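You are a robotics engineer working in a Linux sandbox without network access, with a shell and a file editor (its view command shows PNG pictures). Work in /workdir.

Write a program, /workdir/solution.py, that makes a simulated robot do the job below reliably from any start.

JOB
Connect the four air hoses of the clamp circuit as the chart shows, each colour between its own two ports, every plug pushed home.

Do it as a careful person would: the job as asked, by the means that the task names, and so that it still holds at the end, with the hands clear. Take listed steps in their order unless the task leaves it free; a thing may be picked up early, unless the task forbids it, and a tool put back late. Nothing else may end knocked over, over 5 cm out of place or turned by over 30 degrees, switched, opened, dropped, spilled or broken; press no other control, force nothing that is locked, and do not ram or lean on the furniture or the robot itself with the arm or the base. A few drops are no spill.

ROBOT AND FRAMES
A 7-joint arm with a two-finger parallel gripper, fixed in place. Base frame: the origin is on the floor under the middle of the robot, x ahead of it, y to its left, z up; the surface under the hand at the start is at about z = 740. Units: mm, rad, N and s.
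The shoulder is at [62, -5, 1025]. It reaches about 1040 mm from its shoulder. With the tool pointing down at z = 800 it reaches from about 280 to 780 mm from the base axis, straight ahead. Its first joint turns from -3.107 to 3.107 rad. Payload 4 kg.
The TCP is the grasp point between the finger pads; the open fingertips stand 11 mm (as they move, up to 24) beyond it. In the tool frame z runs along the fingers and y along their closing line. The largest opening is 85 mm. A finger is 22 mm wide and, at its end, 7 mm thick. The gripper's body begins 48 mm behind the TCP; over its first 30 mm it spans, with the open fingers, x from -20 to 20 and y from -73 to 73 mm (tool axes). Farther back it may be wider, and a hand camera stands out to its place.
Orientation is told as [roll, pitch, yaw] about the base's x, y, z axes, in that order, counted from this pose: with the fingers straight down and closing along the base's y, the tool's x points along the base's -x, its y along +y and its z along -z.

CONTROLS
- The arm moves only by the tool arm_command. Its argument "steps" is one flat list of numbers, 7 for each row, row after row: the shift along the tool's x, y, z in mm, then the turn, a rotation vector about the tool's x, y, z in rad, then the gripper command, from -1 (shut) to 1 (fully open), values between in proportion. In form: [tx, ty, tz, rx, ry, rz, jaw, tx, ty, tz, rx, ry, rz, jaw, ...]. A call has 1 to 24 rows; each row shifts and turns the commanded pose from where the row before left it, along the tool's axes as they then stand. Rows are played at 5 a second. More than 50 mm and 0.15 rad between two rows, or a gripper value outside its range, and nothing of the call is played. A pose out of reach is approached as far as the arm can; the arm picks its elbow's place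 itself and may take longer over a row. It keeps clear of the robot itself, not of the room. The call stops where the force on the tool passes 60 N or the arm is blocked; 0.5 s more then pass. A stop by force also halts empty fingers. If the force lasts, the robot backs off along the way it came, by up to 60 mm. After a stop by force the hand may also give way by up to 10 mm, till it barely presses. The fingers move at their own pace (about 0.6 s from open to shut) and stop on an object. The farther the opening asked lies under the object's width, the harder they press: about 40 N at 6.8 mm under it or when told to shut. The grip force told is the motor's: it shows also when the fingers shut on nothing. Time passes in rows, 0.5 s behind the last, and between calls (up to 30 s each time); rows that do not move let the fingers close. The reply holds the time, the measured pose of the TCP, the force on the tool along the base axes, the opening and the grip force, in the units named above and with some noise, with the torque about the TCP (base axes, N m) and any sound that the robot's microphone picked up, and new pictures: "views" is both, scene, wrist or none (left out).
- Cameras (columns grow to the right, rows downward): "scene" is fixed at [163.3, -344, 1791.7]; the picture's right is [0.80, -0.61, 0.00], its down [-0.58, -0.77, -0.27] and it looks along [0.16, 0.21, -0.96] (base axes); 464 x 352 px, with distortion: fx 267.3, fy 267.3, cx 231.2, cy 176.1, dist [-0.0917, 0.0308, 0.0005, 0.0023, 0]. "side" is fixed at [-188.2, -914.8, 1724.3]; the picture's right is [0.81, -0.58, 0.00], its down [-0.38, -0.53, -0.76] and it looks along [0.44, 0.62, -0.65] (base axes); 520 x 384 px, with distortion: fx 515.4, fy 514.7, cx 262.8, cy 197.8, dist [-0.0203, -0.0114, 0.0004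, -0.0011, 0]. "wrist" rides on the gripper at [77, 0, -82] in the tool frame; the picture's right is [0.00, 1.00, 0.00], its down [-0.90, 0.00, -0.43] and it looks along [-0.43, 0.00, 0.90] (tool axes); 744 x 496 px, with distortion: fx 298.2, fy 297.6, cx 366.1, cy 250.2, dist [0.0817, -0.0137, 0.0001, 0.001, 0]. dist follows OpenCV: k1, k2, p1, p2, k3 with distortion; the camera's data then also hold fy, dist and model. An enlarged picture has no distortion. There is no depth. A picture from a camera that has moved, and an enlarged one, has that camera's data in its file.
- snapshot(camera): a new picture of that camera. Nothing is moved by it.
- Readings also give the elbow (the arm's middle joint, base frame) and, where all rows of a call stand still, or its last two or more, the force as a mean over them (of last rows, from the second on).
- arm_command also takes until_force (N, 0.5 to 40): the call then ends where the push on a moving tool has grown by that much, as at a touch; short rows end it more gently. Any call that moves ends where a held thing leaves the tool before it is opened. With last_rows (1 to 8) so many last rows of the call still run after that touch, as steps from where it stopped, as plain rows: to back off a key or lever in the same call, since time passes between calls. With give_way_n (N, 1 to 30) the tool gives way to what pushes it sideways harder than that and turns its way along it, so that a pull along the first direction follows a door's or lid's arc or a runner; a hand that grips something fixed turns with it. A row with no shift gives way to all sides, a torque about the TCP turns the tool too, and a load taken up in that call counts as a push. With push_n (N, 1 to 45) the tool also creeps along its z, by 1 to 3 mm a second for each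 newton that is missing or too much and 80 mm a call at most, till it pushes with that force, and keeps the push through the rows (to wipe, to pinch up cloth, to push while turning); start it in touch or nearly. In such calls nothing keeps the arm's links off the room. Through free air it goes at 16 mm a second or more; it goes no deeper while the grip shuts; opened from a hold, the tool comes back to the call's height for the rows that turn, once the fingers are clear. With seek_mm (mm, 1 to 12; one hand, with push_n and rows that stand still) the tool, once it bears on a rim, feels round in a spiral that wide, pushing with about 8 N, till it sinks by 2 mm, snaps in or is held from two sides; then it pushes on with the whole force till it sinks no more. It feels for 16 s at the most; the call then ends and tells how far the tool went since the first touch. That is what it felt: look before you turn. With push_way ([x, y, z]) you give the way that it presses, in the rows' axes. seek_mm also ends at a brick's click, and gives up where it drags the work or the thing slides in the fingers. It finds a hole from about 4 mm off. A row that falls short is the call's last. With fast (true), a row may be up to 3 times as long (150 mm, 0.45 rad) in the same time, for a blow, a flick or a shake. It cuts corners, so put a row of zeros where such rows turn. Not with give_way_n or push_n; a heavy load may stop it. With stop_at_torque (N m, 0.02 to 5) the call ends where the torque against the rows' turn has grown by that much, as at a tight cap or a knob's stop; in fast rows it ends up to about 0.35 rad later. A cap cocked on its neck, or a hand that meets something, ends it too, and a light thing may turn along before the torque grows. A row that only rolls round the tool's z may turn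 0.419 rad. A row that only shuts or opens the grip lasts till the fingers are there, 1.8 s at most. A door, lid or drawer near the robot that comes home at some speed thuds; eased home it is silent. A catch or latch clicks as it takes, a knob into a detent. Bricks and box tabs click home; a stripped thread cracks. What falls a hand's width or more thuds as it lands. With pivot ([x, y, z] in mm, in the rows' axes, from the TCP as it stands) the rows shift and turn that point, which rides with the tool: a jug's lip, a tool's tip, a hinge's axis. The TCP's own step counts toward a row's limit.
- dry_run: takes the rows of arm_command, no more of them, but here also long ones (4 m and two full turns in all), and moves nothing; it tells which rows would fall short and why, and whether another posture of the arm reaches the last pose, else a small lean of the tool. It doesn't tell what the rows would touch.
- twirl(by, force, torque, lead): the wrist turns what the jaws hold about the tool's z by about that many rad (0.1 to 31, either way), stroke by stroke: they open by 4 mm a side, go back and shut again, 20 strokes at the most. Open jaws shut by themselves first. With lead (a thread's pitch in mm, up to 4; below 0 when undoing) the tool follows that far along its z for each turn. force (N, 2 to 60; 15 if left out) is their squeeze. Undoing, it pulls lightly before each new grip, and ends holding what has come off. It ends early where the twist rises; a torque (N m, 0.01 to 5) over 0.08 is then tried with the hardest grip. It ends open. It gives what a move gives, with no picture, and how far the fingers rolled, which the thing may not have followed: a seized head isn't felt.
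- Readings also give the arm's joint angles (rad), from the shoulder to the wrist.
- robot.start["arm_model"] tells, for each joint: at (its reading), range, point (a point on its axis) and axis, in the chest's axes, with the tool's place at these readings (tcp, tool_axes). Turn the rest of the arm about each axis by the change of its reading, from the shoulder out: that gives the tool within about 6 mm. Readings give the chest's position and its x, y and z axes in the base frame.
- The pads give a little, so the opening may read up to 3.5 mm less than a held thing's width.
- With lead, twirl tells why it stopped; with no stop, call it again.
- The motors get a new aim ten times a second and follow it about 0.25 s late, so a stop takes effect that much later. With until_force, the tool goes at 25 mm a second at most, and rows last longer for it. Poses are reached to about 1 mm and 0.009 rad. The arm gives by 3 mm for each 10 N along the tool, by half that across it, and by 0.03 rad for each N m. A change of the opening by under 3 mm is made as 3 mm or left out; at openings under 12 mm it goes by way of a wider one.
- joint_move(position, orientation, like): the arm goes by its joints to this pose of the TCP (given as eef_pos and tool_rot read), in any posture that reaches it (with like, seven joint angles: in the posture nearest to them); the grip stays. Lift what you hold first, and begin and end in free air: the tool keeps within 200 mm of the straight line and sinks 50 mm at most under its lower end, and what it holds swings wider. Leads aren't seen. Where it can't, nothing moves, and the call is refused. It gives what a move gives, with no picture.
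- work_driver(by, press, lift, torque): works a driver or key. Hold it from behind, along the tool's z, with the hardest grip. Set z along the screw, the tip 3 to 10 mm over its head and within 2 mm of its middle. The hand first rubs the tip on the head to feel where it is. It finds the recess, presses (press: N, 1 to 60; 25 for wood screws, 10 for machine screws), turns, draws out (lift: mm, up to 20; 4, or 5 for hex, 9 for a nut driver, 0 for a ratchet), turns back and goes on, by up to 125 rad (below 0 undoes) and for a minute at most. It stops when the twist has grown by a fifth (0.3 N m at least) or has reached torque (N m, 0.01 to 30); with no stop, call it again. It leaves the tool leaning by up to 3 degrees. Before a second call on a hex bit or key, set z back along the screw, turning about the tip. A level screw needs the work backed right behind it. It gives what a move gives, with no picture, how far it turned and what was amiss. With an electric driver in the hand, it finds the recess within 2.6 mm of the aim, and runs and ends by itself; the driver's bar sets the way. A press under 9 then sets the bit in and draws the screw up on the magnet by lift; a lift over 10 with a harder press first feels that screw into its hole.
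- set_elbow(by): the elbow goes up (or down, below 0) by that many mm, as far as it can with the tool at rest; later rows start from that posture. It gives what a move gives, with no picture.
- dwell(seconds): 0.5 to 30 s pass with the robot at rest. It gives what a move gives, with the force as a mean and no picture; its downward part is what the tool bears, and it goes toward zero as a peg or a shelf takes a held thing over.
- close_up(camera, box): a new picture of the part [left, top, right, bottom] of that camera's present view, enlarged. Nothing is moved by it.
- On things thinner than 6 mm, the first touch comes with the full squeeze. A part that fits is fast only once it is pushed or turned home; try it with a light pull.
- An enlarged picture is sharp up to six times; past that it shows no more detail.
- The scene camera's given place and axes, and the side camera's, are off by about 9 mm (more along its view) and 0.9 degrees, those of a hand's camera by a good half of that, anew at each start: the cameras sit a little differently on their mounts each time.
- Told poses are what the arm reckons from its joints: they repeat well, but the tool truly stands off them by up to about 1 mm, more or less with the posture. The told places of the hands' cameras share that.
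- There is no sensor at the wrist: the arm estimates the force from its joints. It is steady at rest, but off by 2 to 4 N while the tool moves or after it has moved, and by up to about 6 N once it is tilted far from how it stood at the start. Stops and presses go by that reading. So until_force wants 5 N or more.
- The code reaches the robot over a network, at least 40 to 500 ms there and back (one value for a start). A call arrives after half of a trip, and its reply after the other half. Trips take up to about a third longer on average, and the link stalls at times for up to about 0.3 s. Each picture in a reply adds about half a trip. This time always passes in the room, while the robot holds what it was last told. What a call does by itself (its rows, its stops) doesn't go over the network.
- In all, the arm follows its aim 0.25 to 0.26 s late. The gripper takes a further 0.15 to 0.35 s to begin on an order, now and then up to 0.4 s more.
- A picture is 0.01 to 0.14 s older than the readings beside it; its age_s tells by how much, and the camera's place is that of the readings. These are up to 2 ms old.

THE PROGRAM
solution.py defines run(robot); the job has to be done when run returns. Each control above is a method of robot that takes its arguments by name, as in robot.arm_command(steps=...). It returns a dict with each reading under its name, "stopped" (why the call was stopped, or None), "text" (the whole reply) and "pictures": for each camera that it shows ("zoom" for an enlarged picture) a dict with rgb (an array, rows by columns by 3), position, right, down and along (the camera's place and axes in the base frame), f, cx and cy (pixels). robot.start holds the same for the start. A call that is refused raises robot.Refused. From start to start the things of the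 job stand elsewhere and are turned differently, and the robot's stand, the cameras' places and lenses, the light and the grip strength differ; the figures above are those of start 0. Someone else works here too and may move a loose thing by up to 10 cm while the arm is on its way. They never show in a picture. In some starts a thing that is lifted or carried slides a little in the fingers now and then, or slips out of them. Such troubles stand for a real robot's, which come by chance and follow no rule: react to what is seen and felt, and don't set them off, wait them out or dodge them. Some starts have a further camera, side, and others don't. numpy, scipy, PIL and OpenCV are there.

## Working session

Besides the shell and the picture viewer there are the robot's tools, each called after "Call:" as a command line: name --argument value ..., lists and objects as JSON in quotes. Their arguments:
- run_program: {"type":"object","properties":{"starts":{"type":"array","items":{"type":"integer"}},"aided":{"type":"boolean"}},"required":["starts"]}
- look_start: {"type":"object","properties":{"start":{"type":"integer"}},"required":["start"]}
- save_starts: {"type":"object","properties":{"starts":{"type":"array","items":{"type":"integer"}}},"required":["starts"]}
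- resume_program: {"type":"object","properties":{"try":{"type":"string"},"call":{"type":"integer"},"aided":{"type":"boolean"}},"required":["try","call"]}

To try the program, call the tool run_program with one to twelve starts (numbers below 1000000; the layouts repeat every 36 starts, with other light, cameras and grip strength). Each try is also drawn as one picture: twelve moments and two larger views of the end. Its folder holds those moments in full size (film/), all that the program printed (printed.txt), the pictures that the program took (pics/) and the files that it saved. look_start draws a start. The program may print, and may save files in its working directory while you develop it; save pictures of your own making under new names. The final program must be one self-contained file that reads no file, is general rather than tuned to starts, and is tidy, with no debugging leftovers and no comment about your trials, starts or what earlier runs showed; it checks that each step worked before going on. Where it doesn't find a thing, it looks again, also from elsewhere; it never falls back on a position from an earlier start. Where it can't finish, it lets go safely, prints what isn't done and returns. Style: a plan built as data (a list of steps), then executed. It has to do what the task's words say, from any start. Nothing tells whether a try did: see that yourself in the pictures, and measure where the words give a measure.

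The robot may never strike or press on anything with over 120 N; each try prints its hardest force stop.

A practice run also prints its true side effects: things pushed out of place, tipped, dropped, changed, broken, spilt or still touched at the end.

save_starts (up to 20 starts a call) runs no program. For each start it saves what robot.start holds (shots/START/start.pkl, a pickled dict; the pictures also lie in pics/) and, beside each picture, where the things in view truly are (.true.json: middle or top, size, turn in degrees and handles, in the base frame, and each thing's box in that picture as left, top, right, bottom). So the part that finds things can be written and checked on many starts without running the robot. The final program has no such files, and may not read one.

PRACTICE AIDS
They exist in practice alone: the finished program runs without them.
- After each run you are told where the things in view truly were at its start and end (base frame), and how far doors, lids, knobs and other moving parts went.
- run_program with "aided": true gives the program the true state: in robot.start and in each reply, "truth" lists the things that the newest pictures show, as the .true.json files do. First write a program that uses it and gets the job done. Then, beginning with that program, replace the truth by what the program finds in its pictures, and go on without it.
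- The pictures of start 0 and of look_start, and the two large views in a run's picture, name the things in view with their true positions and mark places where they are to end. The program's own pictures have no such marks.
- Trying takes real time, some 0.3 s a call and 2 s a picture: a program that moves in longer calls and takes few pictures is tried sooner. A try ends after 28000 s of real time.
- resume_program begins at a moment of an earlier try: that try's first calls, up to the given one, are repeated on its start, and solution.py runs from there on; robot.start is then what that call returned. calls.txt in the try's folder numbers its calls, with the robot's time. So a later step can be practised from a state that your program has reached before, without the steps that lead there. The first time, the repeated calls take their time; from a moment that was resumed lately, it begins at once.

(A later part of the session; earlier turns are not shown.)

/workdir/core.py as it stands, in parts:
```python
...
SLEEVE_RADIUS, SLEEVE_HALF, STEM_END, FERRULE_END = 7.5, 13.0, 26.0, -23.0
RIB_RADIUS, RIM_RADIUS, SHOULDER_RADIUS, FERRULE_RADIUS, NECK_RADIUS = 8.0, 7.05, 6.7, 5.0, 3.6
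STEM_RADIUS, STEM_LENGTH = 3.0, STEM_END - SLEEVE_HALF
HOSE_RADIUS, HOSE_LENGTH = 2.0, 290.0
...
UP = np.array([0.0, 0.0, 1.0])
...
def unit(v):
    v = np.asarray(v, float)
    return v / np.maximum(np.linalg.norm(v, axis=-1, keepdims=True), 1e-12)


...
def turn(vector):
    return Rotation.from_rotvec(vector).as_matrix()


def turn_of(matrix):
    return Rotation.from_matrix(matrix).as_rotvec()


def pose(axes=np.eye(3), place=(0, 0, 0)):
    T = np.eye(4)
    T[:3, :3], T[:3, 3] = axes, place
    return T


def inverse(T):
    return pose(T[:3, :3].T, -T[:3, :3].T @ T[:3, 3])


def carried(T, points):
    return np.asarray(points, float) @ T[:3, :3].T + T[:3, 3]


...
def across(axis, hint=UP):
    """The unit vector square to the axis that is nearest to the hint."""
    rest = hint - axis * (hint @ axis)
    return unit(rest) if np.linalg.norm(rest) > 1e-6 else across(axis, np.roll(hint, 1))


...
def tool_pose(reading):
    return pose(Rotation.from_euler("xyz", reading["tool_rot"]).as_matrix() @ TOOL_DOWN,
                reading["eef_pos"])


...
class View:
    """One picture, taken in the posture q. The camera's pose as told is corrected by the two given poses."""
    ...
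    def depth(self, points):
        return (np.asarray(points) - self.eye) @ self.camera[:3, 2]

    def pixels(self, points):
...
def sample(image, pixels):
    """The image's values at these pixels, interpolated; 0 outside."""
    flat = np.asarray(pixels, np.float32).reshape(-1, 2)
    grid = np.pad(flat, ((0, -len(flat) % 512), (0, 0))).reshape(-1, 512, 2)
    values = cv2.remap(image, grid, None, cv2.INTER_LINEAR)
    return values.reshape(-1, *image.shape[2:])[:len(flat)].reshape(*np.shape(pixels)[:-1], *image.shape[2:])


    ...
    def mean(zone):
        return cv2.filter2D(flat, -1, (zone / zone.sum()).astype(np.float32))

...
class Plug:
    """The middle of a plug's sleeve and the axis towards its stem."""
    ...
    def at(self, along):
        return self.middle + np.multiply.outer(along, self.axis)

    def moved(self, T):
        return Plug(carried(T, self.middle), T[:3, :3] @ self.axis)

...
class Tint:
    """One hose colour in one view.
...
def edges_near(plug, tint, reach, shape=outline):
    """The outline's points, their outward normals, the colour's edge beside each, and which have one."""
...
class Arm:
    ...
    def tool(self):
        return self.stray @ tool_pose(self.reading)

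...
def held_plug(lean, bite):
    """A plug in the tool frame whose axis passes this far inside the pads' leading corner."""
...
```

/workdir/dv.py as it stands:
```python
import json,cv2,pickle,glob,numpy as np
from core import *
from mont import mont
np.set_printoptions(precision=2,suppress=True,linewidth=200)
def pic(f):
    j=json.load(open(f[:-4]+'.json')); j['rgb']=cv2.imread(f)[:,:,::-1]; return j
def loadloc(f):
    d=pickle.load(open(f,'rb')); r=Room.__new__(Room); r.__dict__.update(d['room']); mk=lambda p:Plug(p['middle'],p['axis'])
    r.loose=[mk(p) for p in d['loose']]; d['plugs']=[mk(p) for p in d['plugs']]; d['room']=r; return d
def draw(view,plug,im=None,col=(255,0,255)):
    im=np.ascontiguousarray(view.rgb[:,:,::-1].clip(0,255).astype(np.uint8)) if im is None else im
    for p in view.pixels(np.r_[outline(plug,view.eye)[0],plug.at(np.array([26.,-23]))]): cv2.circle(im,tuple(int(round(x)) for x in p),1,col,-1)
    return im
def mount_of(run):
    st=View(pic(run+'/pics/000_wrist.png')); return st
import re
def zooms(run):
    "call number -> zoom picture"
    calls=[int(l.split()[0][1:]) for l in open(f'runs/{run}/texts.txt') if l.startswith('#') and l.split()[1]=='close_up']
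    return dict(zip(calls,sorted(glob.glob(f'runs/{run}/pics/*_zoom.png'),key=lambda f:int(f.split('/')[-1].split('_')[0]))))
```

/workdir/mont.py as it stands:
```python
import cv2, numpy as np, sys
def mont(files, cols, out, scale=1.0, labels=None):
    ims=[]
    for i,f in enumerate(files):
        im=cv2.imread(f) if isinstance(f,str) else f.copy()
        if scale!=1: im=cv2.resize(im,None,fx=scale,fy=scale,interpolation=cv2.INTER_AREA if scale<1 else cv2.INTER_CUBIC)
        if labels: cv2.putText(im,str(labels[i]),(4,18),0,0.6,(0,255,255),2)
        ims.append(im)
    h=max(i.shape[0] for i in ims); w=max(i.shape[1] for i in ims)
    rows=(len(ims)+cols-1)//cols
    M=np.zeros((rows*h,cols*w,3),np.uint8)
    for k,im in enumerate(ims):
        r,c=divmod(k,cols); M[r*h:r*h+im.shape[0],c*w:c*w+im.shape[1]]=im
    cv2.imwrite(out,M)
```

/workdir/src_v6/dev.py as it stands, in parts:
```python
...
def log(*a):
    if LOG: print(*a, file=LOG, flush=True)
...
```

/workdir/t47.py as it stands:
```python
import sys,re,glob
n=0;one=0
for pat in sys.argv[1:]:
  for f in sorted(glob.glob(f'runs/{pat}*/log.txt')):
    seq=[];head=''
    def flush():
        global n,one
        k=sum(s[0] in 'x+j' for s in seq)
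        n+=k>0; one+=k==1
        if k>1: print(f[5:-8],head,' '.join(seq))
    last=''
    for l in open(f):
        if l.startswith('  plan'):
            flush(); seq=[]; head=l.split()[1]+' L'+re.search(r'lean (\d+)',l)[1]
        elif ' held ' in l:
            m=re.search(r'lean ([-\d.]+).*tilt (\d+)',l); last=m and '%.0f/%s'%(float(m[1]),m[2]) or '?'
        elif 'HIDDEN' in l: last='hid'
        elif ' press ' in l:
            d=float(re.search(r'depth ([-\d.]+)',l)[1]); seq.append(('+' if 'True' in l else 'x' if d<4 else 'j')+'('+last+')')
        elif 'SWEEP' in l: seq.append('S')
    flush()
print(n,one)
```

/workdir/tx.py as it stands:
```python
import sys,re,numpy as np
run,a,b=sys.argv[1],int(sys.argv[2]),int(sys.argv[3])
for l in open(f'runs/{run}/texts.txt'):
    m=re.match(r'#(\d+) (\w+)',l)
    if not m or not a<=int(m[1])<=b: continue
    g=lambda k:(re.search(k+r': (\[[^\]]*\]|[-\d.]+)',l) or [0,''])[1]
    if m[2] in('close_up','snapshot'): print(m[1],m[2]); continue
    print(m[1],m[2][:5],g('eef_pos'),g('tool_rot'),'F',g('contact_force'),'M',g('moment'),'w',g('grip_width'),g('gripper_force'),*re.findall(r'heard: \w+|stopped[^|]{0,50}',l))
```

```bash
cd /workdir; grep -n -E "^#(1[6-9][0-9]|2[0-5][0-9]) " runs/032_start44/log.txt | cut -c1-150; grep -A14 -E "^#65[0-9] .*held" runs/032_start44/log.txt | cut -c1-150 | head -14; grep -B2 "inspect green" runs/032_start44/log.txt | cut -c1-150; python3 tx.py 032_start44 659 705 | cut -c1-130
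```

```text
25:#169 522s locate blue ['[   5.4 -329.1    7.5] h30 t0 err [-0.1 -0.4  0.8] tilt 90', '[  68.6 -358.1    7.5] h38 t0 err [-0.9 -0.3  0.8] tilt 90'] 
27:#177 547s  picked w 14.8 F [-0.7 -3.2  0.2]
28:#186 602s  held d [-1.2  0.  -1.7] taken [-5.76, 0.0, 19.57] lean 44.5 err [-1.2 -2.4  2.4] tilt 39
29:#188 605s  held d [-1.2  0.  -1.7] taken [-5.76, 0.0, 19.57] lean 44.5 err [-1.6 -2.9  1.2] tilt 29
30:#207 634s  press False depth 9.9 peak 50
31:#208 634s  held d [-1.3  0.  -2. ] taken [-5.76, 0.0, 19.57] lean 42.4 err [-2.3 -3.1 -0.6] tilt 55
32:#211 638s  held d [-2.5  0.  -3.1] taken [-5.76, 0.0, 19.57] lean 29.1 err [-2.1 -3.3  1.3] tilt 57
33:#229 666s  press False depth 13.2 peak 52
34:#230 666s  held d [-1.5  0.  -2.1] taken [-5.76, 0.0, 19.57] lean 39.9 err [-2.1 -3.3  0.1] tilt 77
35:#230 666s  seated
36:#231 666s  held d [-1.5  0.  -2.1] taken [-5.76, 0.0, 19.57] lean 39.9 err [-2.1 -3.3  0.1] tilt 77
37:#247 692s  press False depth 13.8 peak 54
38:#247 692s  PUSH_AGAIN False {}
39:#257 706s  HOLDS_FAST False {}
#653 1836s  held d [-0.4  0.  -1.2] taken [-5.33, 0.0, 21.12] lean 39.3 err [-0.7 -0.5  0.3] tilt 4
#656 1849s  SWEEP None {'AIR': array([-180.,    0.,   60., -120.]), 'PULL': array([-90.])}
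#658 1850s  held d [-0.7  0.  -1. ] taken [-5.33, 0.0, 21.12] lean 39.2 err [ 0.2 -0.7  0. ] tilt 2
#683 1890s  press False depth 13.0 peak 49
#684 1890s  held d [-2.2  0.  -2.9] taken [-5.33, 0.0, 21.12] lean 36.7 err [ 0.  -0.6  0.1] tilt 2
#684 1890s  seated
#685 1890s  held d [-2.3  0.  -2.8] taken [-5.33, 0.0, 21.12] lean 36.3 err [ 0.1 -0.7  0.1] tilt 2
#699 1913s  press False depth 15.7 peak 30
#699 1913s  PUSH_AGAIN False {}
#703 1918s  HOLDS_FAST True {}
#716 1958s locate green ['[ 173.9 -343.8    7.5] h-86 t0 err [0.1 0.3 0.8] tilt 90'] others 0
  plan SHIFT from [ 173.9 -343.8    7.5] h-86 t0  lean 35 cost 0.4 spot [ 115.  -375.     7.5] h-30 t0
#722 1980s  picked w 14.8 F [-2.6 -2.6  2.5]
#742 2050s locate green ['[ 115.5 -374.3    7.5] h-87 t0 err [-0.7  0.  -0.2] tilt 90'] others 0
  height 0.8393242993567935 [0.9 0.8 0. ] [44. 34. 26.]
  height 0.39110135286541636 [0.  0.4 2. ] [18. 42. 42.]
#808 2237s inspect green True [[84.0, -194.0, 72.0], [64.0, -25.0, 70.0]]
--
  height -0.3368762621857311 [-0.3 -0.1  0. ] [44. 34. 26.]
  height 0.4519905535032329 [0.  0.5 2.2] [18. 42. 42.]
#939 2651s inspect green True [[84.0, -194.0, 72.0], [64.0, -25.0, 70.0]]
659 arm_c [290.1, -564.8, 840.0] [0.002, -0.679, -0.801] F [-2.9, -2.6, -0.9] M [0.14, -0.4, 0.22] w 14.8 48.7
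660 arm_c [290.2, -565.1, 836.7] [0.002, -0.681, -0.799] F [-1.8, -2.4, -0.2] M [0.0, -0.27, 0.2] w 14.8 48.6
661 arm_c [290.9, -566.1, 834.9] [0.002, -0.686, -0.799] F [-0.9, -2.5, 3.8] M [0.06, -0.27, 0.19] w 14.8 48.8
662 arm_c [291.1, -565.9, 832.9] [0.0, -0.69, -0.801] F [-1.4, -2.7, 6.5] M [0.16, -0.19, 0.13] w 14.8 48.7
663 arm_c [291.3, -565.6, 830.6] [-0.002, -0.691, -0.8] F [-1.6, -2.8, 7.3] M [0.12, -0.24, 0.17] w 14.8 48.8
664 arm_c [291.0, -565.6, 829.3] [0.0, -0.693, -0.799] F [-3.3, 0.5, 13.3] M [0.22, -0.15, 0.13] w 14.8 48.7
665 arm_c [291.1, -565.7, 828.4] [-0.002, -0.698, -0.798] F [-2.8, 1.6, 17.4] M [0.14, -0.15, 0.09] w 14.8 48.5
666 arm_c [290.9, -565.5, 827.6] [-0.003, -0.705, -0.797] F [-2.5, 1.6, 20.8] M [0.01, -0.16, 0.05] w 14.8 48.7
667 arm_c [290.8, -565.4, 826.3] [-0.007, -0.707, -0.798] F [-2.6, 1.1, 21.5] M [-0.07, -0.08, -0.04] w 14.8 48.8
668 arm_c [290.8, -565.1, 826.1] [-0.011, -0.712, -0.794] F [-2.8, -0.3, 23.8] M [-0.22, -0.07, -0.05] w 14.8 48.7
669 arm_c [290.7, -565.0, 826.1] [-0.011, -0.716, -0.794] F [-3.5, 0.7, 26.6] M [-0.24, -0.09, -0.03] w 14.8 48.1
670 arm_c [290.6, -564.9, 826.0] [-0.01, -0.721, -0.794] F [-3.1, 0.5, 28.9] M [-0.24, -0.17, -0.02] w 14.8 48.9
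671 arm_c [290.7, -564.9, 826.0] [-0.014, -0.723, -0.792] F [-3.9, 0.3, 31.6] M [-0.25, -0.17, 0.0] w 14.8 48.9
672 arm_c [290.7, -564.8, 825.9] [-0.014, -0.728, -0.794] F [-3.4, 0.5, 33.9] M [-0.27, -0.21, 0.01] w 14.8 48.5
673 arm_c [290.7, -564.6, 825.8] [-0.016, -0.73, -0.792] F [-4.1, -0.1, 35.2] M [-0.28, -0.22, 0.03] w 14.8 49.0
674 arm_c [290.6, -564.5, 825.7] [-0.017, -0.735, -0.791] F [-3.6, -0.1, 37.3] M [-0.34, -0.26, 0.01] w 14.8 48.3
675 arm_c [290.7, -564.5, 825.3] [-0.016, -0.739, -0.791] F [-3.2, -0.4, 39.0] M [-0.36, -0.3, 0.02] w 14.8 48.6
676 arm_c [291.0, -564.3, 824.4] [-0.019, -0.742, -0.789] F [-3.8, -1.1, 39.6] M [-0.46, -0.3, 0.02] w 14.8 49.1
677 arm_c [290.7, -564.3, 823.4] [-0.019, -0.745, -0.791] F [-2.6, -1.0, 41.5] M [-0.48, -0.32, -0.05] w 14.8 49.0
678 arm_c [290.7, -564.3, 823.3] [-0.018, -0.747, -0.79] F [-3.0, -0.2, 44.0] M [-0.45, -0.33, -0.04] w 14.8 49.0
679 arm_c [290.7, -564.1, 822.9] [-0.016, -0.749, -0.796] F [-3.5, -0.5, 46.4] M [-0.4, -0.4, -0.14] w 14.8 48.4
680 arm_c [290.6, -563.9, 822.8] [-0.016, -0.752, -0.798] F [-3.1, -0.6, 49.2] M [-0.41, -0.4, -0.2] w 14.8 49.3
681 arm_c [290.8, -564.1, 823.2] [-0.017, -0.714, -0.798] F [3.9, -15.8, 7.6] M [-0.51, -0.08, -0.13] w 14.8 48.9
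682 arm_c [290.9, -564.5, 823.5] [-0.014, -0.703, -0.799] F [2.4, -13.0, 3.6] M [-0.44, -0.01, -0.13] w 14.8 48.8
683 arm_c [290.9, -564.6, 823.7] [-0.012, -0.7, -0.799] F [2.2, -11.1, 1.5] M [-0.45, 0.02, -0.13] w 14.8 49.0
684 close_up
685 close_up
686 arm_c [290.8, -564.6, 823.6] [-0.012, -0.7, -0.799] F [0.8, -1.1, -1.5] M [-0.07, 0.06, -0.04] w 25.5 0.0
687 arm_c [290.9, -557.6, 821.5] [0.014, -0.768, -0.792] F [-0.9, -3.1, -1.9] M [-0.05, -0.25, 0.1] w 25.5 0.1
688 arm_c [287.1, -560.9, 821.8] [0.009, -0.766, -0.798] F [-2.7, -8.1, -1.4] M [0.04, 0.13, -0.01] w 14.8 49.2
689 arm_c [287.1, -560.8, 821.7] [0.007, -0.77, -0.796] F [-3.4, -5.8, 3.9] M [0.03, 0.14, -0.03] w 14.8 49.3
690 arm_c [287.0, -560.8, 821.5] [0.005, -0.777, -0.794] F [-4.5, -3.2, 9.7] M [-0.04, 0.06, 0.01] w 14.8 48.9
691 arm_c [287.0, -560.7, 821.3] [0.003, -0.786, -0.792] F [-4.9, -3.7, 14.9] M [-0.1, 0.06, -0.04] w 14.8 48.9
692 arm_c [286.7, -560.7, 821.2] [0.002, -0.794, -0.791] F [-3.9, -5.3, 19.3] M [-0.19, -0.04, -0.01] w 14.8 48.8
693 arm_c [286.6, -560.7, 821.1] [0.0, -0.798, -0.791] F [-4.6, -4.1, 22.3] M [-0.2, -0.06, 0.0] w 14.8 49.2
694 arm_c [286.6, -560.6, 820.9] [-0.002, -0.804, -0.787] F [-3.6, -6.7, 23.7] M [-0.26, -0.11, -0.01] w 14.8 49.7
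695 arm_c [286.6, -560.6, 820.8] [-0.002, -0.806, -0.787] F [-3.8, -5.7, 25.1] M [-0.29, -0.11, -0.02] w 14.8 49.0
696 arm_c [286.5, -560.6, 820.7] [-0.003, -0.812, -0.787] F [-3.2, -5.9, 27.3] M [-0.32, -0.16, 0.0] w 14.8 48.4
697 arm_c [286.6, -560.7, 820.0] [-0.006, -0.815, -0.786] F [-3.4, -4.7, 29.9] M [-0.35, -0.18, 0.0] w 14.8 48.6
698 arm_c [286.8, -560.7, 820.5] [-0.002, -0.789, -0.793] F [1.3, -15.1, 6.4] M [-0.29, 0.09, -0.13] w 14.8 48.6
699 arm_c [286.9, -560.8, 820.8] [-0.002, -0.782, -0.792] F [1.1, -16.3, 1.0] M [-0.24, 0.15, -0.15] w 14.8 48.8
700 arm_c [286.9, -560.9, 820.8] [-0.002, -0.778, -0.794] F [1.9, -17.5, -0.4] M [-0.24, 0.2, -0.17] w 14.8 48.9
701 arm_c [286.8, -560.8, 820.9] [-0.005, -0.775, -0.789] F [2.9, -20.2, -5.8] M [-0.12, 0.26, -0.2] w 14.8 49.1
702 arm_c [286.9, -560.7, 821.1] [0.003, -0.768, -0.801] F [4.2, -23.9, -14.4] M [0.06, 0.47, -0.17] w 14.8 48.2
703 arm_c [286.7, -560.6, 820.9] [-0.007, -0.784, -0.785] F [2.7, -22.7, -13.2] M [0.14, 0.44, -0.21] w 14.8 49.0
704 arm_c [287.0, -560.0, 821.4] [-0.007, -0.78, -0.784] F [0.0, -4.0, -0.1] M [0.11, 0.06, 0.11] w 25.5 0.0
705 arm_c [266.2, -530.1, 859.6] [0.014, -0.796, -0.785] F [0.8, -4.5, -0.9] M [0.18, 0.0, 0.14] w 25.5 0.1
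```

```bash
cd /workdir && for r in runs/032*; do echo $r $(grep -c "heard: snap" $r/texts.txt) $(grep -c "press True" $r/log.txt) $(grep -o "heard: [a-z ,]*" $r/texts.txt | sort | uniq -c | tr '\n' ' '); done; grep "heard" runs/032_start44/texts.txt | cut -c1-20 | tr '\n' ' '; sed -i "s/elif ' press ' in l:/elif ' press ' in l and 'depth' in l:/" t47.py; python3 t47.py 032 | cut -c1-250; python3 -c "
from dv import *
z=zooms('032_start44')
ks=[186,188,208,653,658,685]
mont([z[k] for k in ks],3,'v/m.png',0.6,ks)
"; ls runs/032_start44 | head -30
```

```text
runs/032_start36 8 8 8 heard: snap
runs/032_start37 8 8 8 heard: snap
runs/032_start38 8 8 8 heard: snap
runs/032_start42 8 8 8 heard: snap
runs/032_start44 7 7 7 heard: snap
runs/032_start45 8 8 7 heard: snap 1 heard: snap
runs/032_start48 8 8 8 heard: snap
runs/032_start50 8 8 8 heard: snap
#81 arm_command {} 3 #119 arm_command {}  #523 arm_command {}  #564 arm_command {}  #793 arm_command {}  #841 arm_command {}  #901 arm_command {}  032_start37 PULL L45 x(41/14) +(49/10)
032_start44 AIR L35 j(44/29) j(29/57) j(40/77) S j(hid) j(hid) S j(hid) j(hid) j(hid) S j(hid) j(hid) j(hid) S j(hid) j(hid)
032_start44 PULL L45 S j(39/2) j(36/2)
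032_start45 OUT L35 x(38/0) +(37/2)
032_start45 IN L55 S j(47/0) j(48/1) j(48/1)
032_start45 IN L35 j(30/21) j(hid) S j(hid) j(hid) j(hid) S j(hid) j(hid) j(hid) S j(hid) j(hid)
032_start48 PUSH L45 x(56/3) x(56/4) S x(56/3) x(57/4) +(57/4)
032_start48 PULL L35 x(49/3) x(41/4) S x(41/19) x(40/20) x(40/21) S x(39/22) j(40/24) x(38/4) S x(38/4) x(38/4)
032_start50 PUSH L45 j(38/2) +(39/1)
68 59
calls.txt
film
film.png
loc028.pkl
loc054.pkl
loc096.pkl
loc143.pkl
loc169.pkl
loc421.pkl
loc446.pkl
loc472.pkl
loc496.pkl
loc537.pkl
loc585.pkl
loc610.pkl
loc636.pkl
loc716.pkl
loc742.pkl
loc768.pkl
loc816.pkl
loc855.pkl
loc878.pkl
log.txt
pics
printed.txt
solution.py
texts.txt
```

View /workdir/v/m.png

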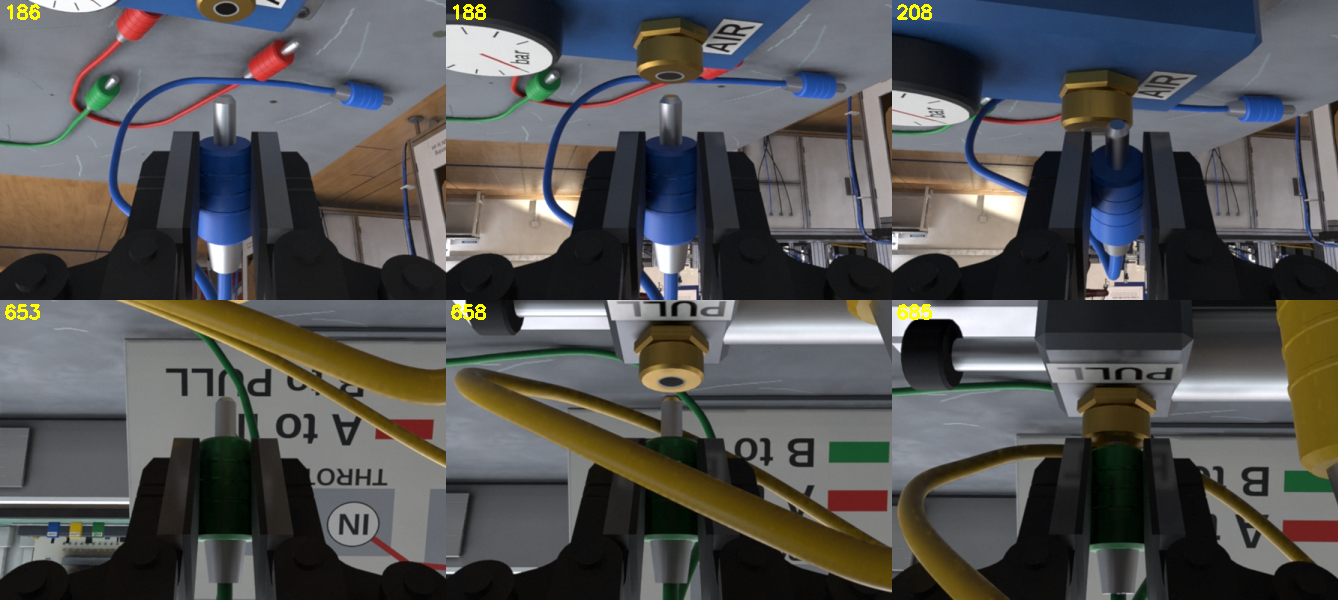

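```bash
cd /workdir && cat > t48.py <<'E'
"dataset of held pictures, in the tool frame"
from dv import *
import sys
data=[]
for pat in sys.argv[1:]:
  for f in sorted(glob.glob(f'runs/{pat}*/log.txt')):
    run=f.split('/')[1]; z=zooms(run); d=pickle.load(open(sorted(glob.glob(f'runs/{run}/loc*.pkl'))[0],'rb'))
    texts={int(l.split()[0][1:]):l for l in open(f'runs/{run}/texts.txt') if l.startswith('#')}
    def tool_at(n):
        while 'eef_pos' not in texts[n]: n-=1
        g=lambda k:eval(re.search(k+r': (\[[^\]]*\])',texts[n])[1]); return tool_pose(dict(eef_pos=g('eef_pos'),tool_rot=g('tool_rot')))
    lean=None
    for l in open(f):
        if l.startswith('  plan'): lean=int(re.search(r'lean (\d+)',l)[1])
        elif ' locate ' in l: colour=l.split()[3]
        elif ' held d' in l or 'HIDDEN' in l:
            n=int(l.split()[0][1:]); tool=tool_at(n); p=pic(z[n])
            e=dict(run=run,n=n,file=z[n],colour=colour,lean=lean,fix=d['fix'],tool=tool,board=d['room']['board'])
            down=tool[:3,:3].T@-UP; e['plumb']=np.degrees(np.arctan2(down[0],down[2])); e['side']=np.degrees(np.arcsin(down[1]))
            if 'HIDDEN' in l: e.update(taken=held_plug(lean,7).middle,old=None,tilt=None)
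            else:
                t=re.search(r'tilt (\d+)',l)
                e.update(taken=eval(re.search(r'taken (\[.*?\])',l)[1]),old=float(re.search(r'lean ([-\d.]+)',l)[1]),tilt=t and int(t[1]))
                if t:
                    V=lambda k:np.array(re.search(k+r' \[(.*?)\]',l)[1].split(),float)
                    a=np.radians(e['old']); e['centre']=np.array(e['taken'])+V('d')+1.5*np.array([np.sin(a),0,np.cos(a)])-tool[:3,:3].T@V('err')
            data.append(e)
pickle.dump(data,open('held.pkl','wb')); print(len(data))
for i,e in enumerate(data):
    if e['tilt'] is not None and abs(abs(e['old']-e['plumb'])-e['tilt'])>6: print(i,e['run'],e['n'],e['colour'],e['lean'],'old %.0f plumb %.0f tilt %d'%(e['old'],e['plumb'],e['tilt']),e['centre'].round(1))
E
python3 t48.py 026 028 032
```

```text
409
61 026_start7 255 green 35 old 27 plumb 28 tilt 14 [-5.8  2.1 22.8]
62 026_start7 263 green 35 old 27 plumb 27 tilt 15 [-5.9  2.3 23.2]
63 026_start7 272 green 35 old 28 plumb 27 tilt 15 [-6.2  2.  22.6]
64 026_start7 290 green 35 old 29 plumb 29 tilt 11 [-6.7  1.6 21.3]
158 028_start15 587 red 45 old 38 plumb 45 tilt 0 [-3.3  0.1 21.6]
231 032_start37 299 green 45 old 41 plumb 37 tilt 14 [-2.9 -0.1 22. ]
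275 032_start44 186 blue 35 old 44 plumb 35 tilt 39 [-6.7  0.2 22.4]
276 032_start44 188 blue 35 old 44 plumb 44 tilt 29 [-7.4  0.1 22.1]
277 032_start44 208 blue 35 old 42 plumb 45 tilt 55 [-9.2 -0.4 21. ]
278 032_start44 211 blue 35 old 29 plumb 43 tilt 57 [-9.5 -0.1 21.4]
279 032_start44 230 blue 35 old 40 plumb 29 tilt 77 [-9.7 -0.1 20.6]
280 032_start44 231 blue 35 old 40 plumb 29 tilt 77 [-9.7 -0.1 20.6]
336 032_start45 517 red 35 old 29 plumb 35 tilt 28 [-8.6 -0.6 29. ]
337 032_start45 519 red 35 old 30 plumb 29 tilt 21 [-8.3 -0.8 28.6]
374 032_start48 324 green 35 old 41 plumb 41 tilt 19 [-6.   0.4 21.9]
375 032_start48 332 green 35 old 40 plumb 41 tilt 20 [-6.1  0.6 21.4]
376 032_start48 339 green 35 old 40 plumb 40 tilt 21 [-5.4  0.  21.3]
377 032_start48 350 green 35 old 39 plumb 40 tilt 22 [-5.9  0.4 21.9]
378 032_start48 358 green 35 old 40 plumb 39 tilt 24 [-5.9  0.6 21.3]
```

```bash
cd /workdir && cat > t49.py <<'E'
from dv import *
import sys
data=pickle.load(open('held.pkl','rb'))
def crop(i):
    e=data[i]; im=cv2.imread(e['file']); h,w=im.shape[:2]
    return im[int(h*0.2):,w//2-95:w//2+95]
if __name__=='__main__':
    ks=list(map(int,sys.argv[1:]))
    mont([crop(i) for i in ks],8,'v/m.png',1,['%d %.0f+-%s'%(i,data[i]['plumb'],data[i]['tilt']) for i in ks])
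E
python3 t49.py 61 158 231 275 336 374 376 0 20 40 100 130 200 250 300 400; python3 -c "
import cv2,pickle;d=pickle.load(open('/workdir/held.pkl','rb'));print(cv2.imread('/workdir/'+d[0]['file']).shape)"
```

```text
(500, 744, 3)
```

View /workdir/v/m.png

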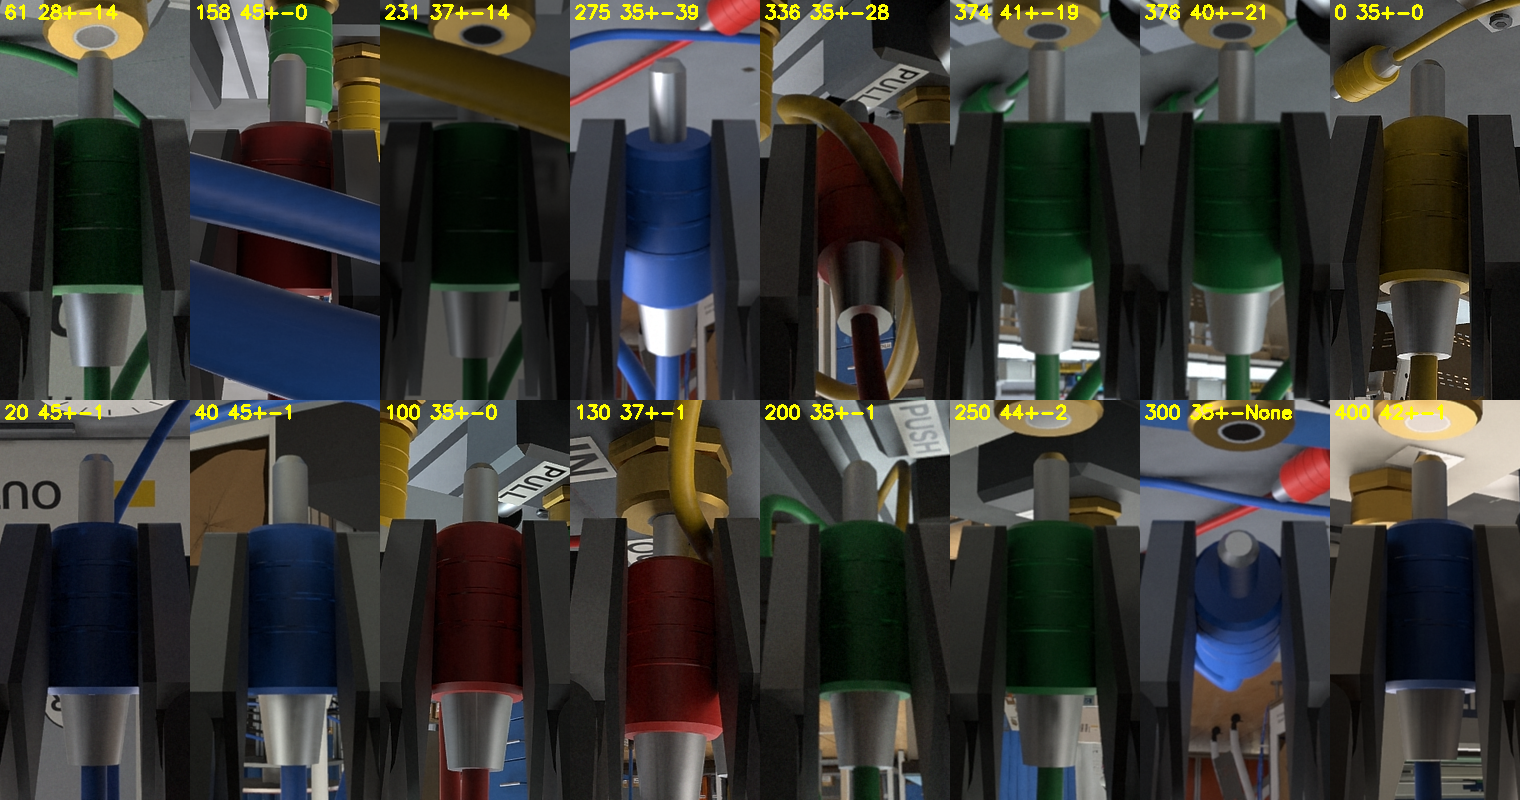

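```bash
cd /workdir && cat > hd.py <<'E'
from dv import *
import core, os
data=pickle.load(open('held.pkl','rb'))
mounts={}
for e in data:
    j=json.load(open(e['file'][:-4]+'.json')); j['rgb']=np.zeros((2,2,3))
    mounts.setdefault(e['run'],[]).append(inverse(e['tool'])@View(j).told)
for k,v in mounts.items():
    m=np.median(v,axis=0); mounts[k]=pose(turn(turn_of(m[:3,:3])),m[:3,3])
def case(i):
    e=data[i]; v=View(pic(e['file']),e['fix'])
    return Plug(e['taken'],held_plug(e['lean'],7).axis), v.told@inverse(mounts[e['run']]), Tint(v,e['colour'],e['board'])
def lean(p): return np.degrees(np.arctan2(p.axis[0],p.axis[2]))
def evaluate(f,show=5):
    from multiprocessing import Pool
    global F; F=f
    with Pool(2) as p: res=p.map(one,range(len(data)))
    E=[];C=[];none=0
    for i,(e,r) in enumerate(zip(data,res)):
        if e['tilt'] is None: continue
        if r is None: none+=1; continue
        tilt=np.degrees(np.arccos(-(e['tool'][:3,:3]@r.axis)[2])); E.append(tilt-e['tilt']); C.append(r.at(1.5)-e['centre'])
        if abs(E[-1])>show: print(i,e['run'][4:],e['colour'],e['lean'],'old %.0f plumb %.0f tilt %d new %.0f side %.0f'%(e['old'],e['plumb'],e['tilt'],lean(r),np.degrees(r.axis[1])),C[-1].round(1))
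    E=np.array(E); print('n',len(E),'none',none,'mean',E.mean().round(2),'abs q50/90/97',np.quantile(abs(E),[.5,.9,.97]),'centre',np.median(C,axis=0),np.std(C,axis=0))
    print('formerly hidden:',[(i,round(lean(r))) if r else '-' for i,(e,r) in enumerate(zip(data,res)) if e['old'] is None])
    return res
def one(i): return F(*case(i))
if __name__=='__main__':
    evaluate(measure_held,50)
    y=np.array([e['centre'][1] for e in data if 'centre' in e]); print(np.quantile(y,[0,.02,.1,.5,.9,.98,1]))
E
time OMP_NUM_THREADS=1 python3 hd.py
```

```text
279 start44 blue 35 old 40 plumb 29 tilt 77 new 41 side 0 [ 3.7  0.1 -1.6]
280 start44 blue 35 old 40 plumb 29 tilt 77 new 23 side 0 [ 1.5  0.1 -3. ]
n 356 none 3 mean -1.54 abs q50/90/97 [ 0.87  3.33 18.69] centre [-0.23 -0.1   0.  ] [1.07 0.64 1.08]
formerly hidden: ['-', '-', '-', '-', '-', '-', '-', '-', '-', '-', '-', '-', '-', '-', '-', '-', '-', '-', '-', '-', '-', '-', '-', '-', '-', '-', '-', '-', '-', '-', '-', '-', '-', '-', (341, 31), '-', '-', '-', '-', '-', '-', '-', '-', '-', '-', '-', '-', '-', '-', '-']
[-2.96 -1.54 -0.51  0.1   0.75  1.69  2.31]
real	0m13.125s
user	0m23.260s
sys	0m2.033s
```

```bash
cd /workdir && cat > h1.py <<'E'
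from hd import *
import sys
P=dict(sig=0.15,bias=0.25,turn=0.1,w=0.5,limit=60)
for a in sys.argv[1:]:
    if '=' in a: k,v=a.split('='); P[k]=float(v)
STEPS=[(SLEEVE_HALF, SHOULDER_RADIUS, STEM_RADIUS, (0.5, 1.2, 2, 4.2, 5, 5.6, 6.1)),
       (-SLEEVE_HALF, SHOULDER_RADIUS, FERRULE_RADIUS, (0.5, 1.5, 2.5, 3.3, 4, 5.7, 6.2)),
       (FERRULE_END, NECK_RADIUS, HOSE_RADIUS, (0.1, 0.25, 0.4, 0.55, 0.7, 0.85, 1))]
def end_arcs(plug, eye):
    front = across(plug.axis, unit(eye - plug.middle))
    side = np.cross(plug.axis, front)
    height = (eye - plug.middle) @ plug.axis
    points = []
    for along, outer, inner, half in STEPS:
        y = np.outer(half, [1, -1]).reshape(-1, 1)
        near = np.sqrt(outer ** 2 - y * y)
        if (height - along) * along > 0:
            near = np.where(np.abs(y) < inner, np.sqrt(np.abs(inner ** 2 - y * y)), -near)
        points.append(plug.at(along) + y * side + near * front)
    return np.concatenate(points), np.repeat([plug.axis, -plug.axis, plug.axis], 14, axis=0)

def measure(held, tool, tint, debug=False):
    view, sideways = tint.view, np.array([0.0, 1.0, 0.0])
    scale = view.f[0] / view.depth(carried(tool, held.middle))
    points, _, edges, found, _ = edges_near(held.moved(tool), tint, 4)
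    aside = (edges - view.pixels(points))[:, 0] / scale
    both = found[:12] & found[23:35] & (np.abs(aside[:12] - aside[23:35]) < 2.5)
    if both.sum() > 3:
        held = Plug(held.middle + np.median((aside[:12] + aside[23:35])[both]) / 2 * sideways, held.axis)
    inward = np.cross(sideways, held.axis)
    _, normals, edges, found, _ = edges_near(held.moved(tool), tint, 7, end_arcs)
    usable = found.reshape(3, -1).sum(axis=1) >= 6
    if usable[0]:
        steps = np.array([[[aside, back] for back in range(4)] for aside in (-9.5, 9.5)])
        usable[0] = sample(tint.share, np.median(edges[:14][found[:14]], axis=0) + steps * scale).max() < 0.5
    found &= np.repeat(usable, 14)
    if not usable[1]:
        return None

    def slid(x):
        return Plug(held.middle + x[0] * held.axis + x[1] * inward, np.cos(x[2]) * held.axis + np.sin(x[2]) * inward)

    def offsets(x):
        points = end_arcs(slid(x).moved(tool), view.eye)[0]
        return np.sum((view.pixels(points) - edges) * normals, axis=1) / scale + np.repeat(x[3:], 14)

    spread = np.array([3.0, 1.0, P['turn'], *[P['bias']] * 3])
    def misses(x):
        off = np.r_[offsets(x)[found] / P['sig'], x / spread]
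        return np.sign(off) * np.sqrt(2 * np.log1p(off * off / 2) * np.r_[np.repeat([1,1,0.3],14)[found]*P['w'], 2,2,1,2,2,2])

    slide = np.median(offsets(np.zeros(6))[14:28][found[14:28]])
    fit = min((least_squares(misses, [slide, 0, turned, 0, 0, 0], x_scale=spread, ftol=1e-3) for turned in (-0.4, 0, 0.3, 0.7, 1.1)), key=lambda fit: fit.cost)
    r = slid(fit.x); r.cost = 2 * fit.cost; r.x = fit.x; r.edges = edges[found]; r.model = view.pixels(end_arcs(r.moved(tool), view.eye)[0]); r.usable=usable
    return r if r.cost < P['limit'] else None
if __name__=='__main__':
    res=evaluate(measure,P.get('show',5)); pickle.dump(res,open('h1.pkl','wb'))
    print(np.quantile([r.cost for r in res if r],[.1,.5,.9,.97]), np.median([r.x for r in res if r],axis=0))
E
time OMP_NUM_THREADS=1 python3 h1.py
```

```text
1 start3 yellow 35 old 38 plumb 36 tilt 1 new 44 side 0 [-1.8 -1.3  0.9]
10 start3 green 35 old 36 plumb 35 tilt 1 new 42 side 0 [-1.4  0.8  1.2]
12 start3 red 35 old 39 plumb 35 tilt 0 new 41 side 0 [-1.2 -0.2  1.2]
14 start3 red 35 old 30 plumb 35 tilt 8 new 32 side 0 [-3.3 -0.4  2.6]
25 start4 green 35 old 30 plumb 31 tilt 2 new 42 side 0 [-0.2  0.1  1.1]
44 start5 green 35 old 36 plumb 35 tilt 1 new 42 side 0 [ 0.1 -0.2  1. ]
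45 start5 green 35 old 36 plumb 36 tilt 0 new 43 side 0 [ 0.5 -0.1  1.1]
46 start5 red 35 old 38 plumb 35 tilt 1 new 42 side 0 [0.7 1.4 0.4]
64 start7 green 35 old 29 plumb 29 tilt 11 new 71 side 0 [ 2.8 -1.6 -0.5]
76 start10 blue 35 old 35 plumb 35 tilt 1 new 41 side 0 [0.4 0.  0.6]
86 start10 red 35 old 34 plumb 35 tilt 1 new 45 side 0 [ 1.  -2.7  0.5]
87 start10 red 35 old 36 plumb 34 tilt 0 new 44 side 0 [ 0.9 -1.8 -0.1]
103 start11 red 35 old 34 plumb 34 tilt 1 new 42 side 0 [1.  0.4 0.2]
154 start15 green 35 old 33 plumb 35 tilt 0 new 41 side 0 [-0.3 -0.1  0.7]
155 start15 green 35 old 34 plumb 33 tilt 2 new 40 side 0 [-0.  -0.1  0.7]
174 start16 red 35 old 40 plumb 39 tilt 0 new 24 side 0 [-1.3 -0.3 -2. ]
194 start17 blue 35 old 36 plumb 35 tilt 1 new 42 side 0 [0.3 0.5 0. ]
195 start17 blue 35 old 37 plumb 36 tilt 0 new 42 side 0 [ 0.3  0.3 -0.2]
198 start17 green 35 old 32 plumb 35 tilt 1 new 41 side 0 [-0.1 -0.3 -0.4]
199 start17 green 35 old 34 plumb 32 tilt 4 new 41 side 0 [-0.5 -0.2  0.2]
200 start17 green 35 old 36 plumb 35 tilt 1 new 42 side 0 [-0.5 -0.5  0.5]
201 start17 green 35 old 36 plumb 36 tilt 0 new 41 side 0 [-0.2  0.3  0.1]
202 start17 red 35 old 40 plumb 35 tilt 1 new 44 side 0 [0.8 2.2 0.2]
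235 start37 red 35 old 38 plumb 35 tilt 0 new 44 side 0 [0.5 0.1 0. ]
248 start38 green 35 old 34 plumb 35 tilt 0 new 42 side 0 [-0.1  0.3  0.4]
264 start42 green 35 old 35 plumb 35 tilt 1 new 41 side 0 [ 0.9  1.7 -0.9]
267 start42 red 35 old 38 plumb 35 tilt 1 new 41 side 0 [ 0.8 -0.9 -1.5]
317 start45 yellow 35 old 38 plumb 36 tilt 0 new 43 side 0 [ 1.3  0.8 -0.7]
329 start45 red 35 old 36 plumb 35 tilt 1 new 42 side 0 [ 1.2  0.1 -0.7]
401 start50 green 35 old 32 plumb 35 tilt 1 new 44 side 0 [-0.3 -0.8  0.4]
402 start50 green 35 old 33 plumb 32 tilt 3 new 43 side 0 [-1.  -0.8  0.2]
406 start50 red 35 old 36 plumb 36 tilt 0 new 42 side 0 [-0.2 -0.8 -0.6]
n 353 none 6 mean 0.97 abs q50/90/97 [0.83 4.74 6.81] centre [-0.01  0.   -0.1 ] [0.9  0.82 0.79]
formerly hidden: ['-', (175, 37), (177, 36), (178, 42), (181, 37), (182, 39), (183, 39), (187, 39), '-', (281, 82), (282, 80), '-', (284, 90), '-', (286, 87), (287, 111), (288, 91), (289, 111), (290, 82), '-', (292, 90), '-', (294, 88), '-', (296, 89), '-', (298, 81), '-', (300, 88), (301, 111), '-', '-', '-', '-', (341, -8), '-', '-', '-', (345, -8), '-', (347, 26), '-', (349, 33), '-', (351, 28), (352, 20), (353, 13), (354, 25), (355, -9), '-']
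[ 6.45 16.45 41.76 50.92] [-0.08 -0.11  0.02 -0.03 -0.05 -0.  ]
real	0m17.325s
user	0m32.237s
sys	0m1.614s
```

```bash
cd /workdir && cat > h2.py <<'E'
from hd import *
import sys
res=pickle.load(open('h1.pkl','rb')); ims=[]; ks=list(map(int,sys.argv[1:])); S=3
for i in ks:
    r=res[i]; im=cv2.imread(data[i]['file']).astype(np.float32); c=r.model[14:28].mean(0).astype(int)
    o=np.array([c[0]-55,c[1]-195]); im=im[o[1]:o[1]+285,o[0]:o[0]+110]
    im=cv2.resize((255*(im/255)**0.6).astype(np.uint8),None,fx=S,fy=S,interpolation=cv2.INTER_CUBIC)
    for p in r.edges: cv2.circle(im,tuple(((p-o+.5)*S).astype(int).tolist()),1,(255,0,255),-1)
    for p in r.model: cv2.circle(im,tuple(((p-o+.5)*S).astype(int).tolist()),1,(255,255,0),-1)
    ims.append(im)
mont(ims,5,'v/m.png',1,['%d %.0f+-%s: %.0f'%(i,data[i]['plumb'],data[i]['tilt'],lean(res[i])) for i in ks])
E
python3 h2.py 1 44 86 235 64
```

```text
(no output)
```

View /workdir/v/m.png

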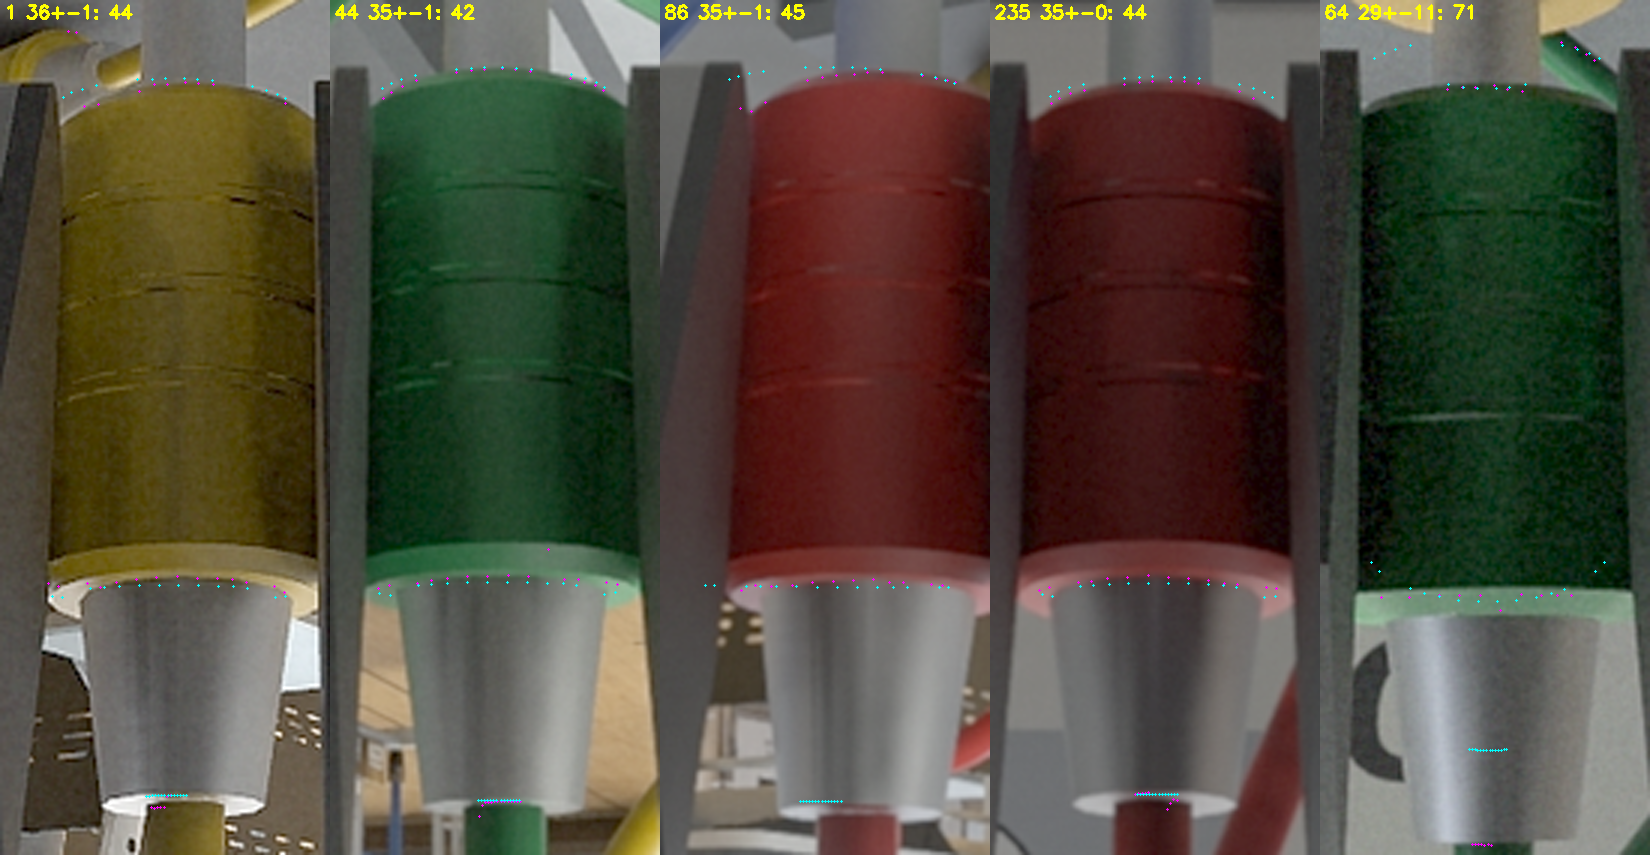

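```bash
cd /workdir && python3 - <<'E'
s=open('h1.py').read()
s=s.replace("np.sqrt(np.abs(inner ** 2 - y * y)), -near)","np.sqrt(np.abs(inner ** 2 - y * y)), -near * np.sign(along))")
a=s.index("    points, _, edges, found, _ = edges_near(held.moved(tool), tint, 4)"); b=s.index("    inward = ")
s=s[:a]+'''    aside = np.linspace(-12, 12, 97)
    rows = sample(tint.share, view.pixels(carried(tool, held.at(np.arange(-9, 10))[:, None] + np.outer(aside, sideways))))
    if len(rows := rows[np.abs(24 * rows.mean(axis=1) - 2 * SLEEVE_RADIUS) < 2]) > 3:
        held = Plug(held.middle + np.median(rows @ aside / rows.sum(axis=1)) * sideways, held.axis)
'''+s[b:]
open('h1.py','w').write(s)
E
OMP_NUM_THREADS=1 python3 h1.py | cut -c1-600
```

```text
12 start3 red 35 old 39 plumb 35 tilt 0 new 42 side 0 [-0.8 -1.5  0.7]
64 start7 green 35 old 29 plumb 29 tilt 11 new 35 side 0 [ 0.5 -1.6 -1.9]
86 start10 red 35 old 34 plumb 35 tilt 1 new 45 side 0 [ 1.  -2.6  0.4]
87 start10 red 35 old 36 plumb 34 tilt 0 new 43 side 0 [ 1.  -2.2 -0.4]
174 start16 red 35 old 40 plumb 39 tilt 0 new 21 side 0 [-1.6 -0.5 -2.5]
202 start17 red 35 old 40 plumb 35 tilt 1 new 42 side 0 [0.7 2.2 0.1]
n 354 none 5 mean -0.03 abs q50/90/97 [0.71 2.42 3.35] centre [-0.06  0.   -0.14] [0.9  0.84 0.79]
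formerly hidden: ['-', (175, 36), (177, 36), (178, 38), (181, 36), (182, 39), (183, 39), (187, 38), '-', (281, 87), (282, 86), '-', (284, 99), (285, 111), (286, 103), '-', (288, 94), (289, 111), (290, 97), '-', (292, 100), (293, 111), (294, 104), (295, 111), (296, 99), '-', (298, 89), (299, 103), (300, 102), (301, 111), '-', '-', '-', '-', '-', '-', '-', '-', '-', '-', (347, 35), '-', '-', '-', (351, 36), (352, 66), (353, 33), (354, 70), '-', '-']
[ 6.7  18.01 42.52 52.45] [-0.14 -0.1   0.01 -0.02 -0.01  0.  ]
```

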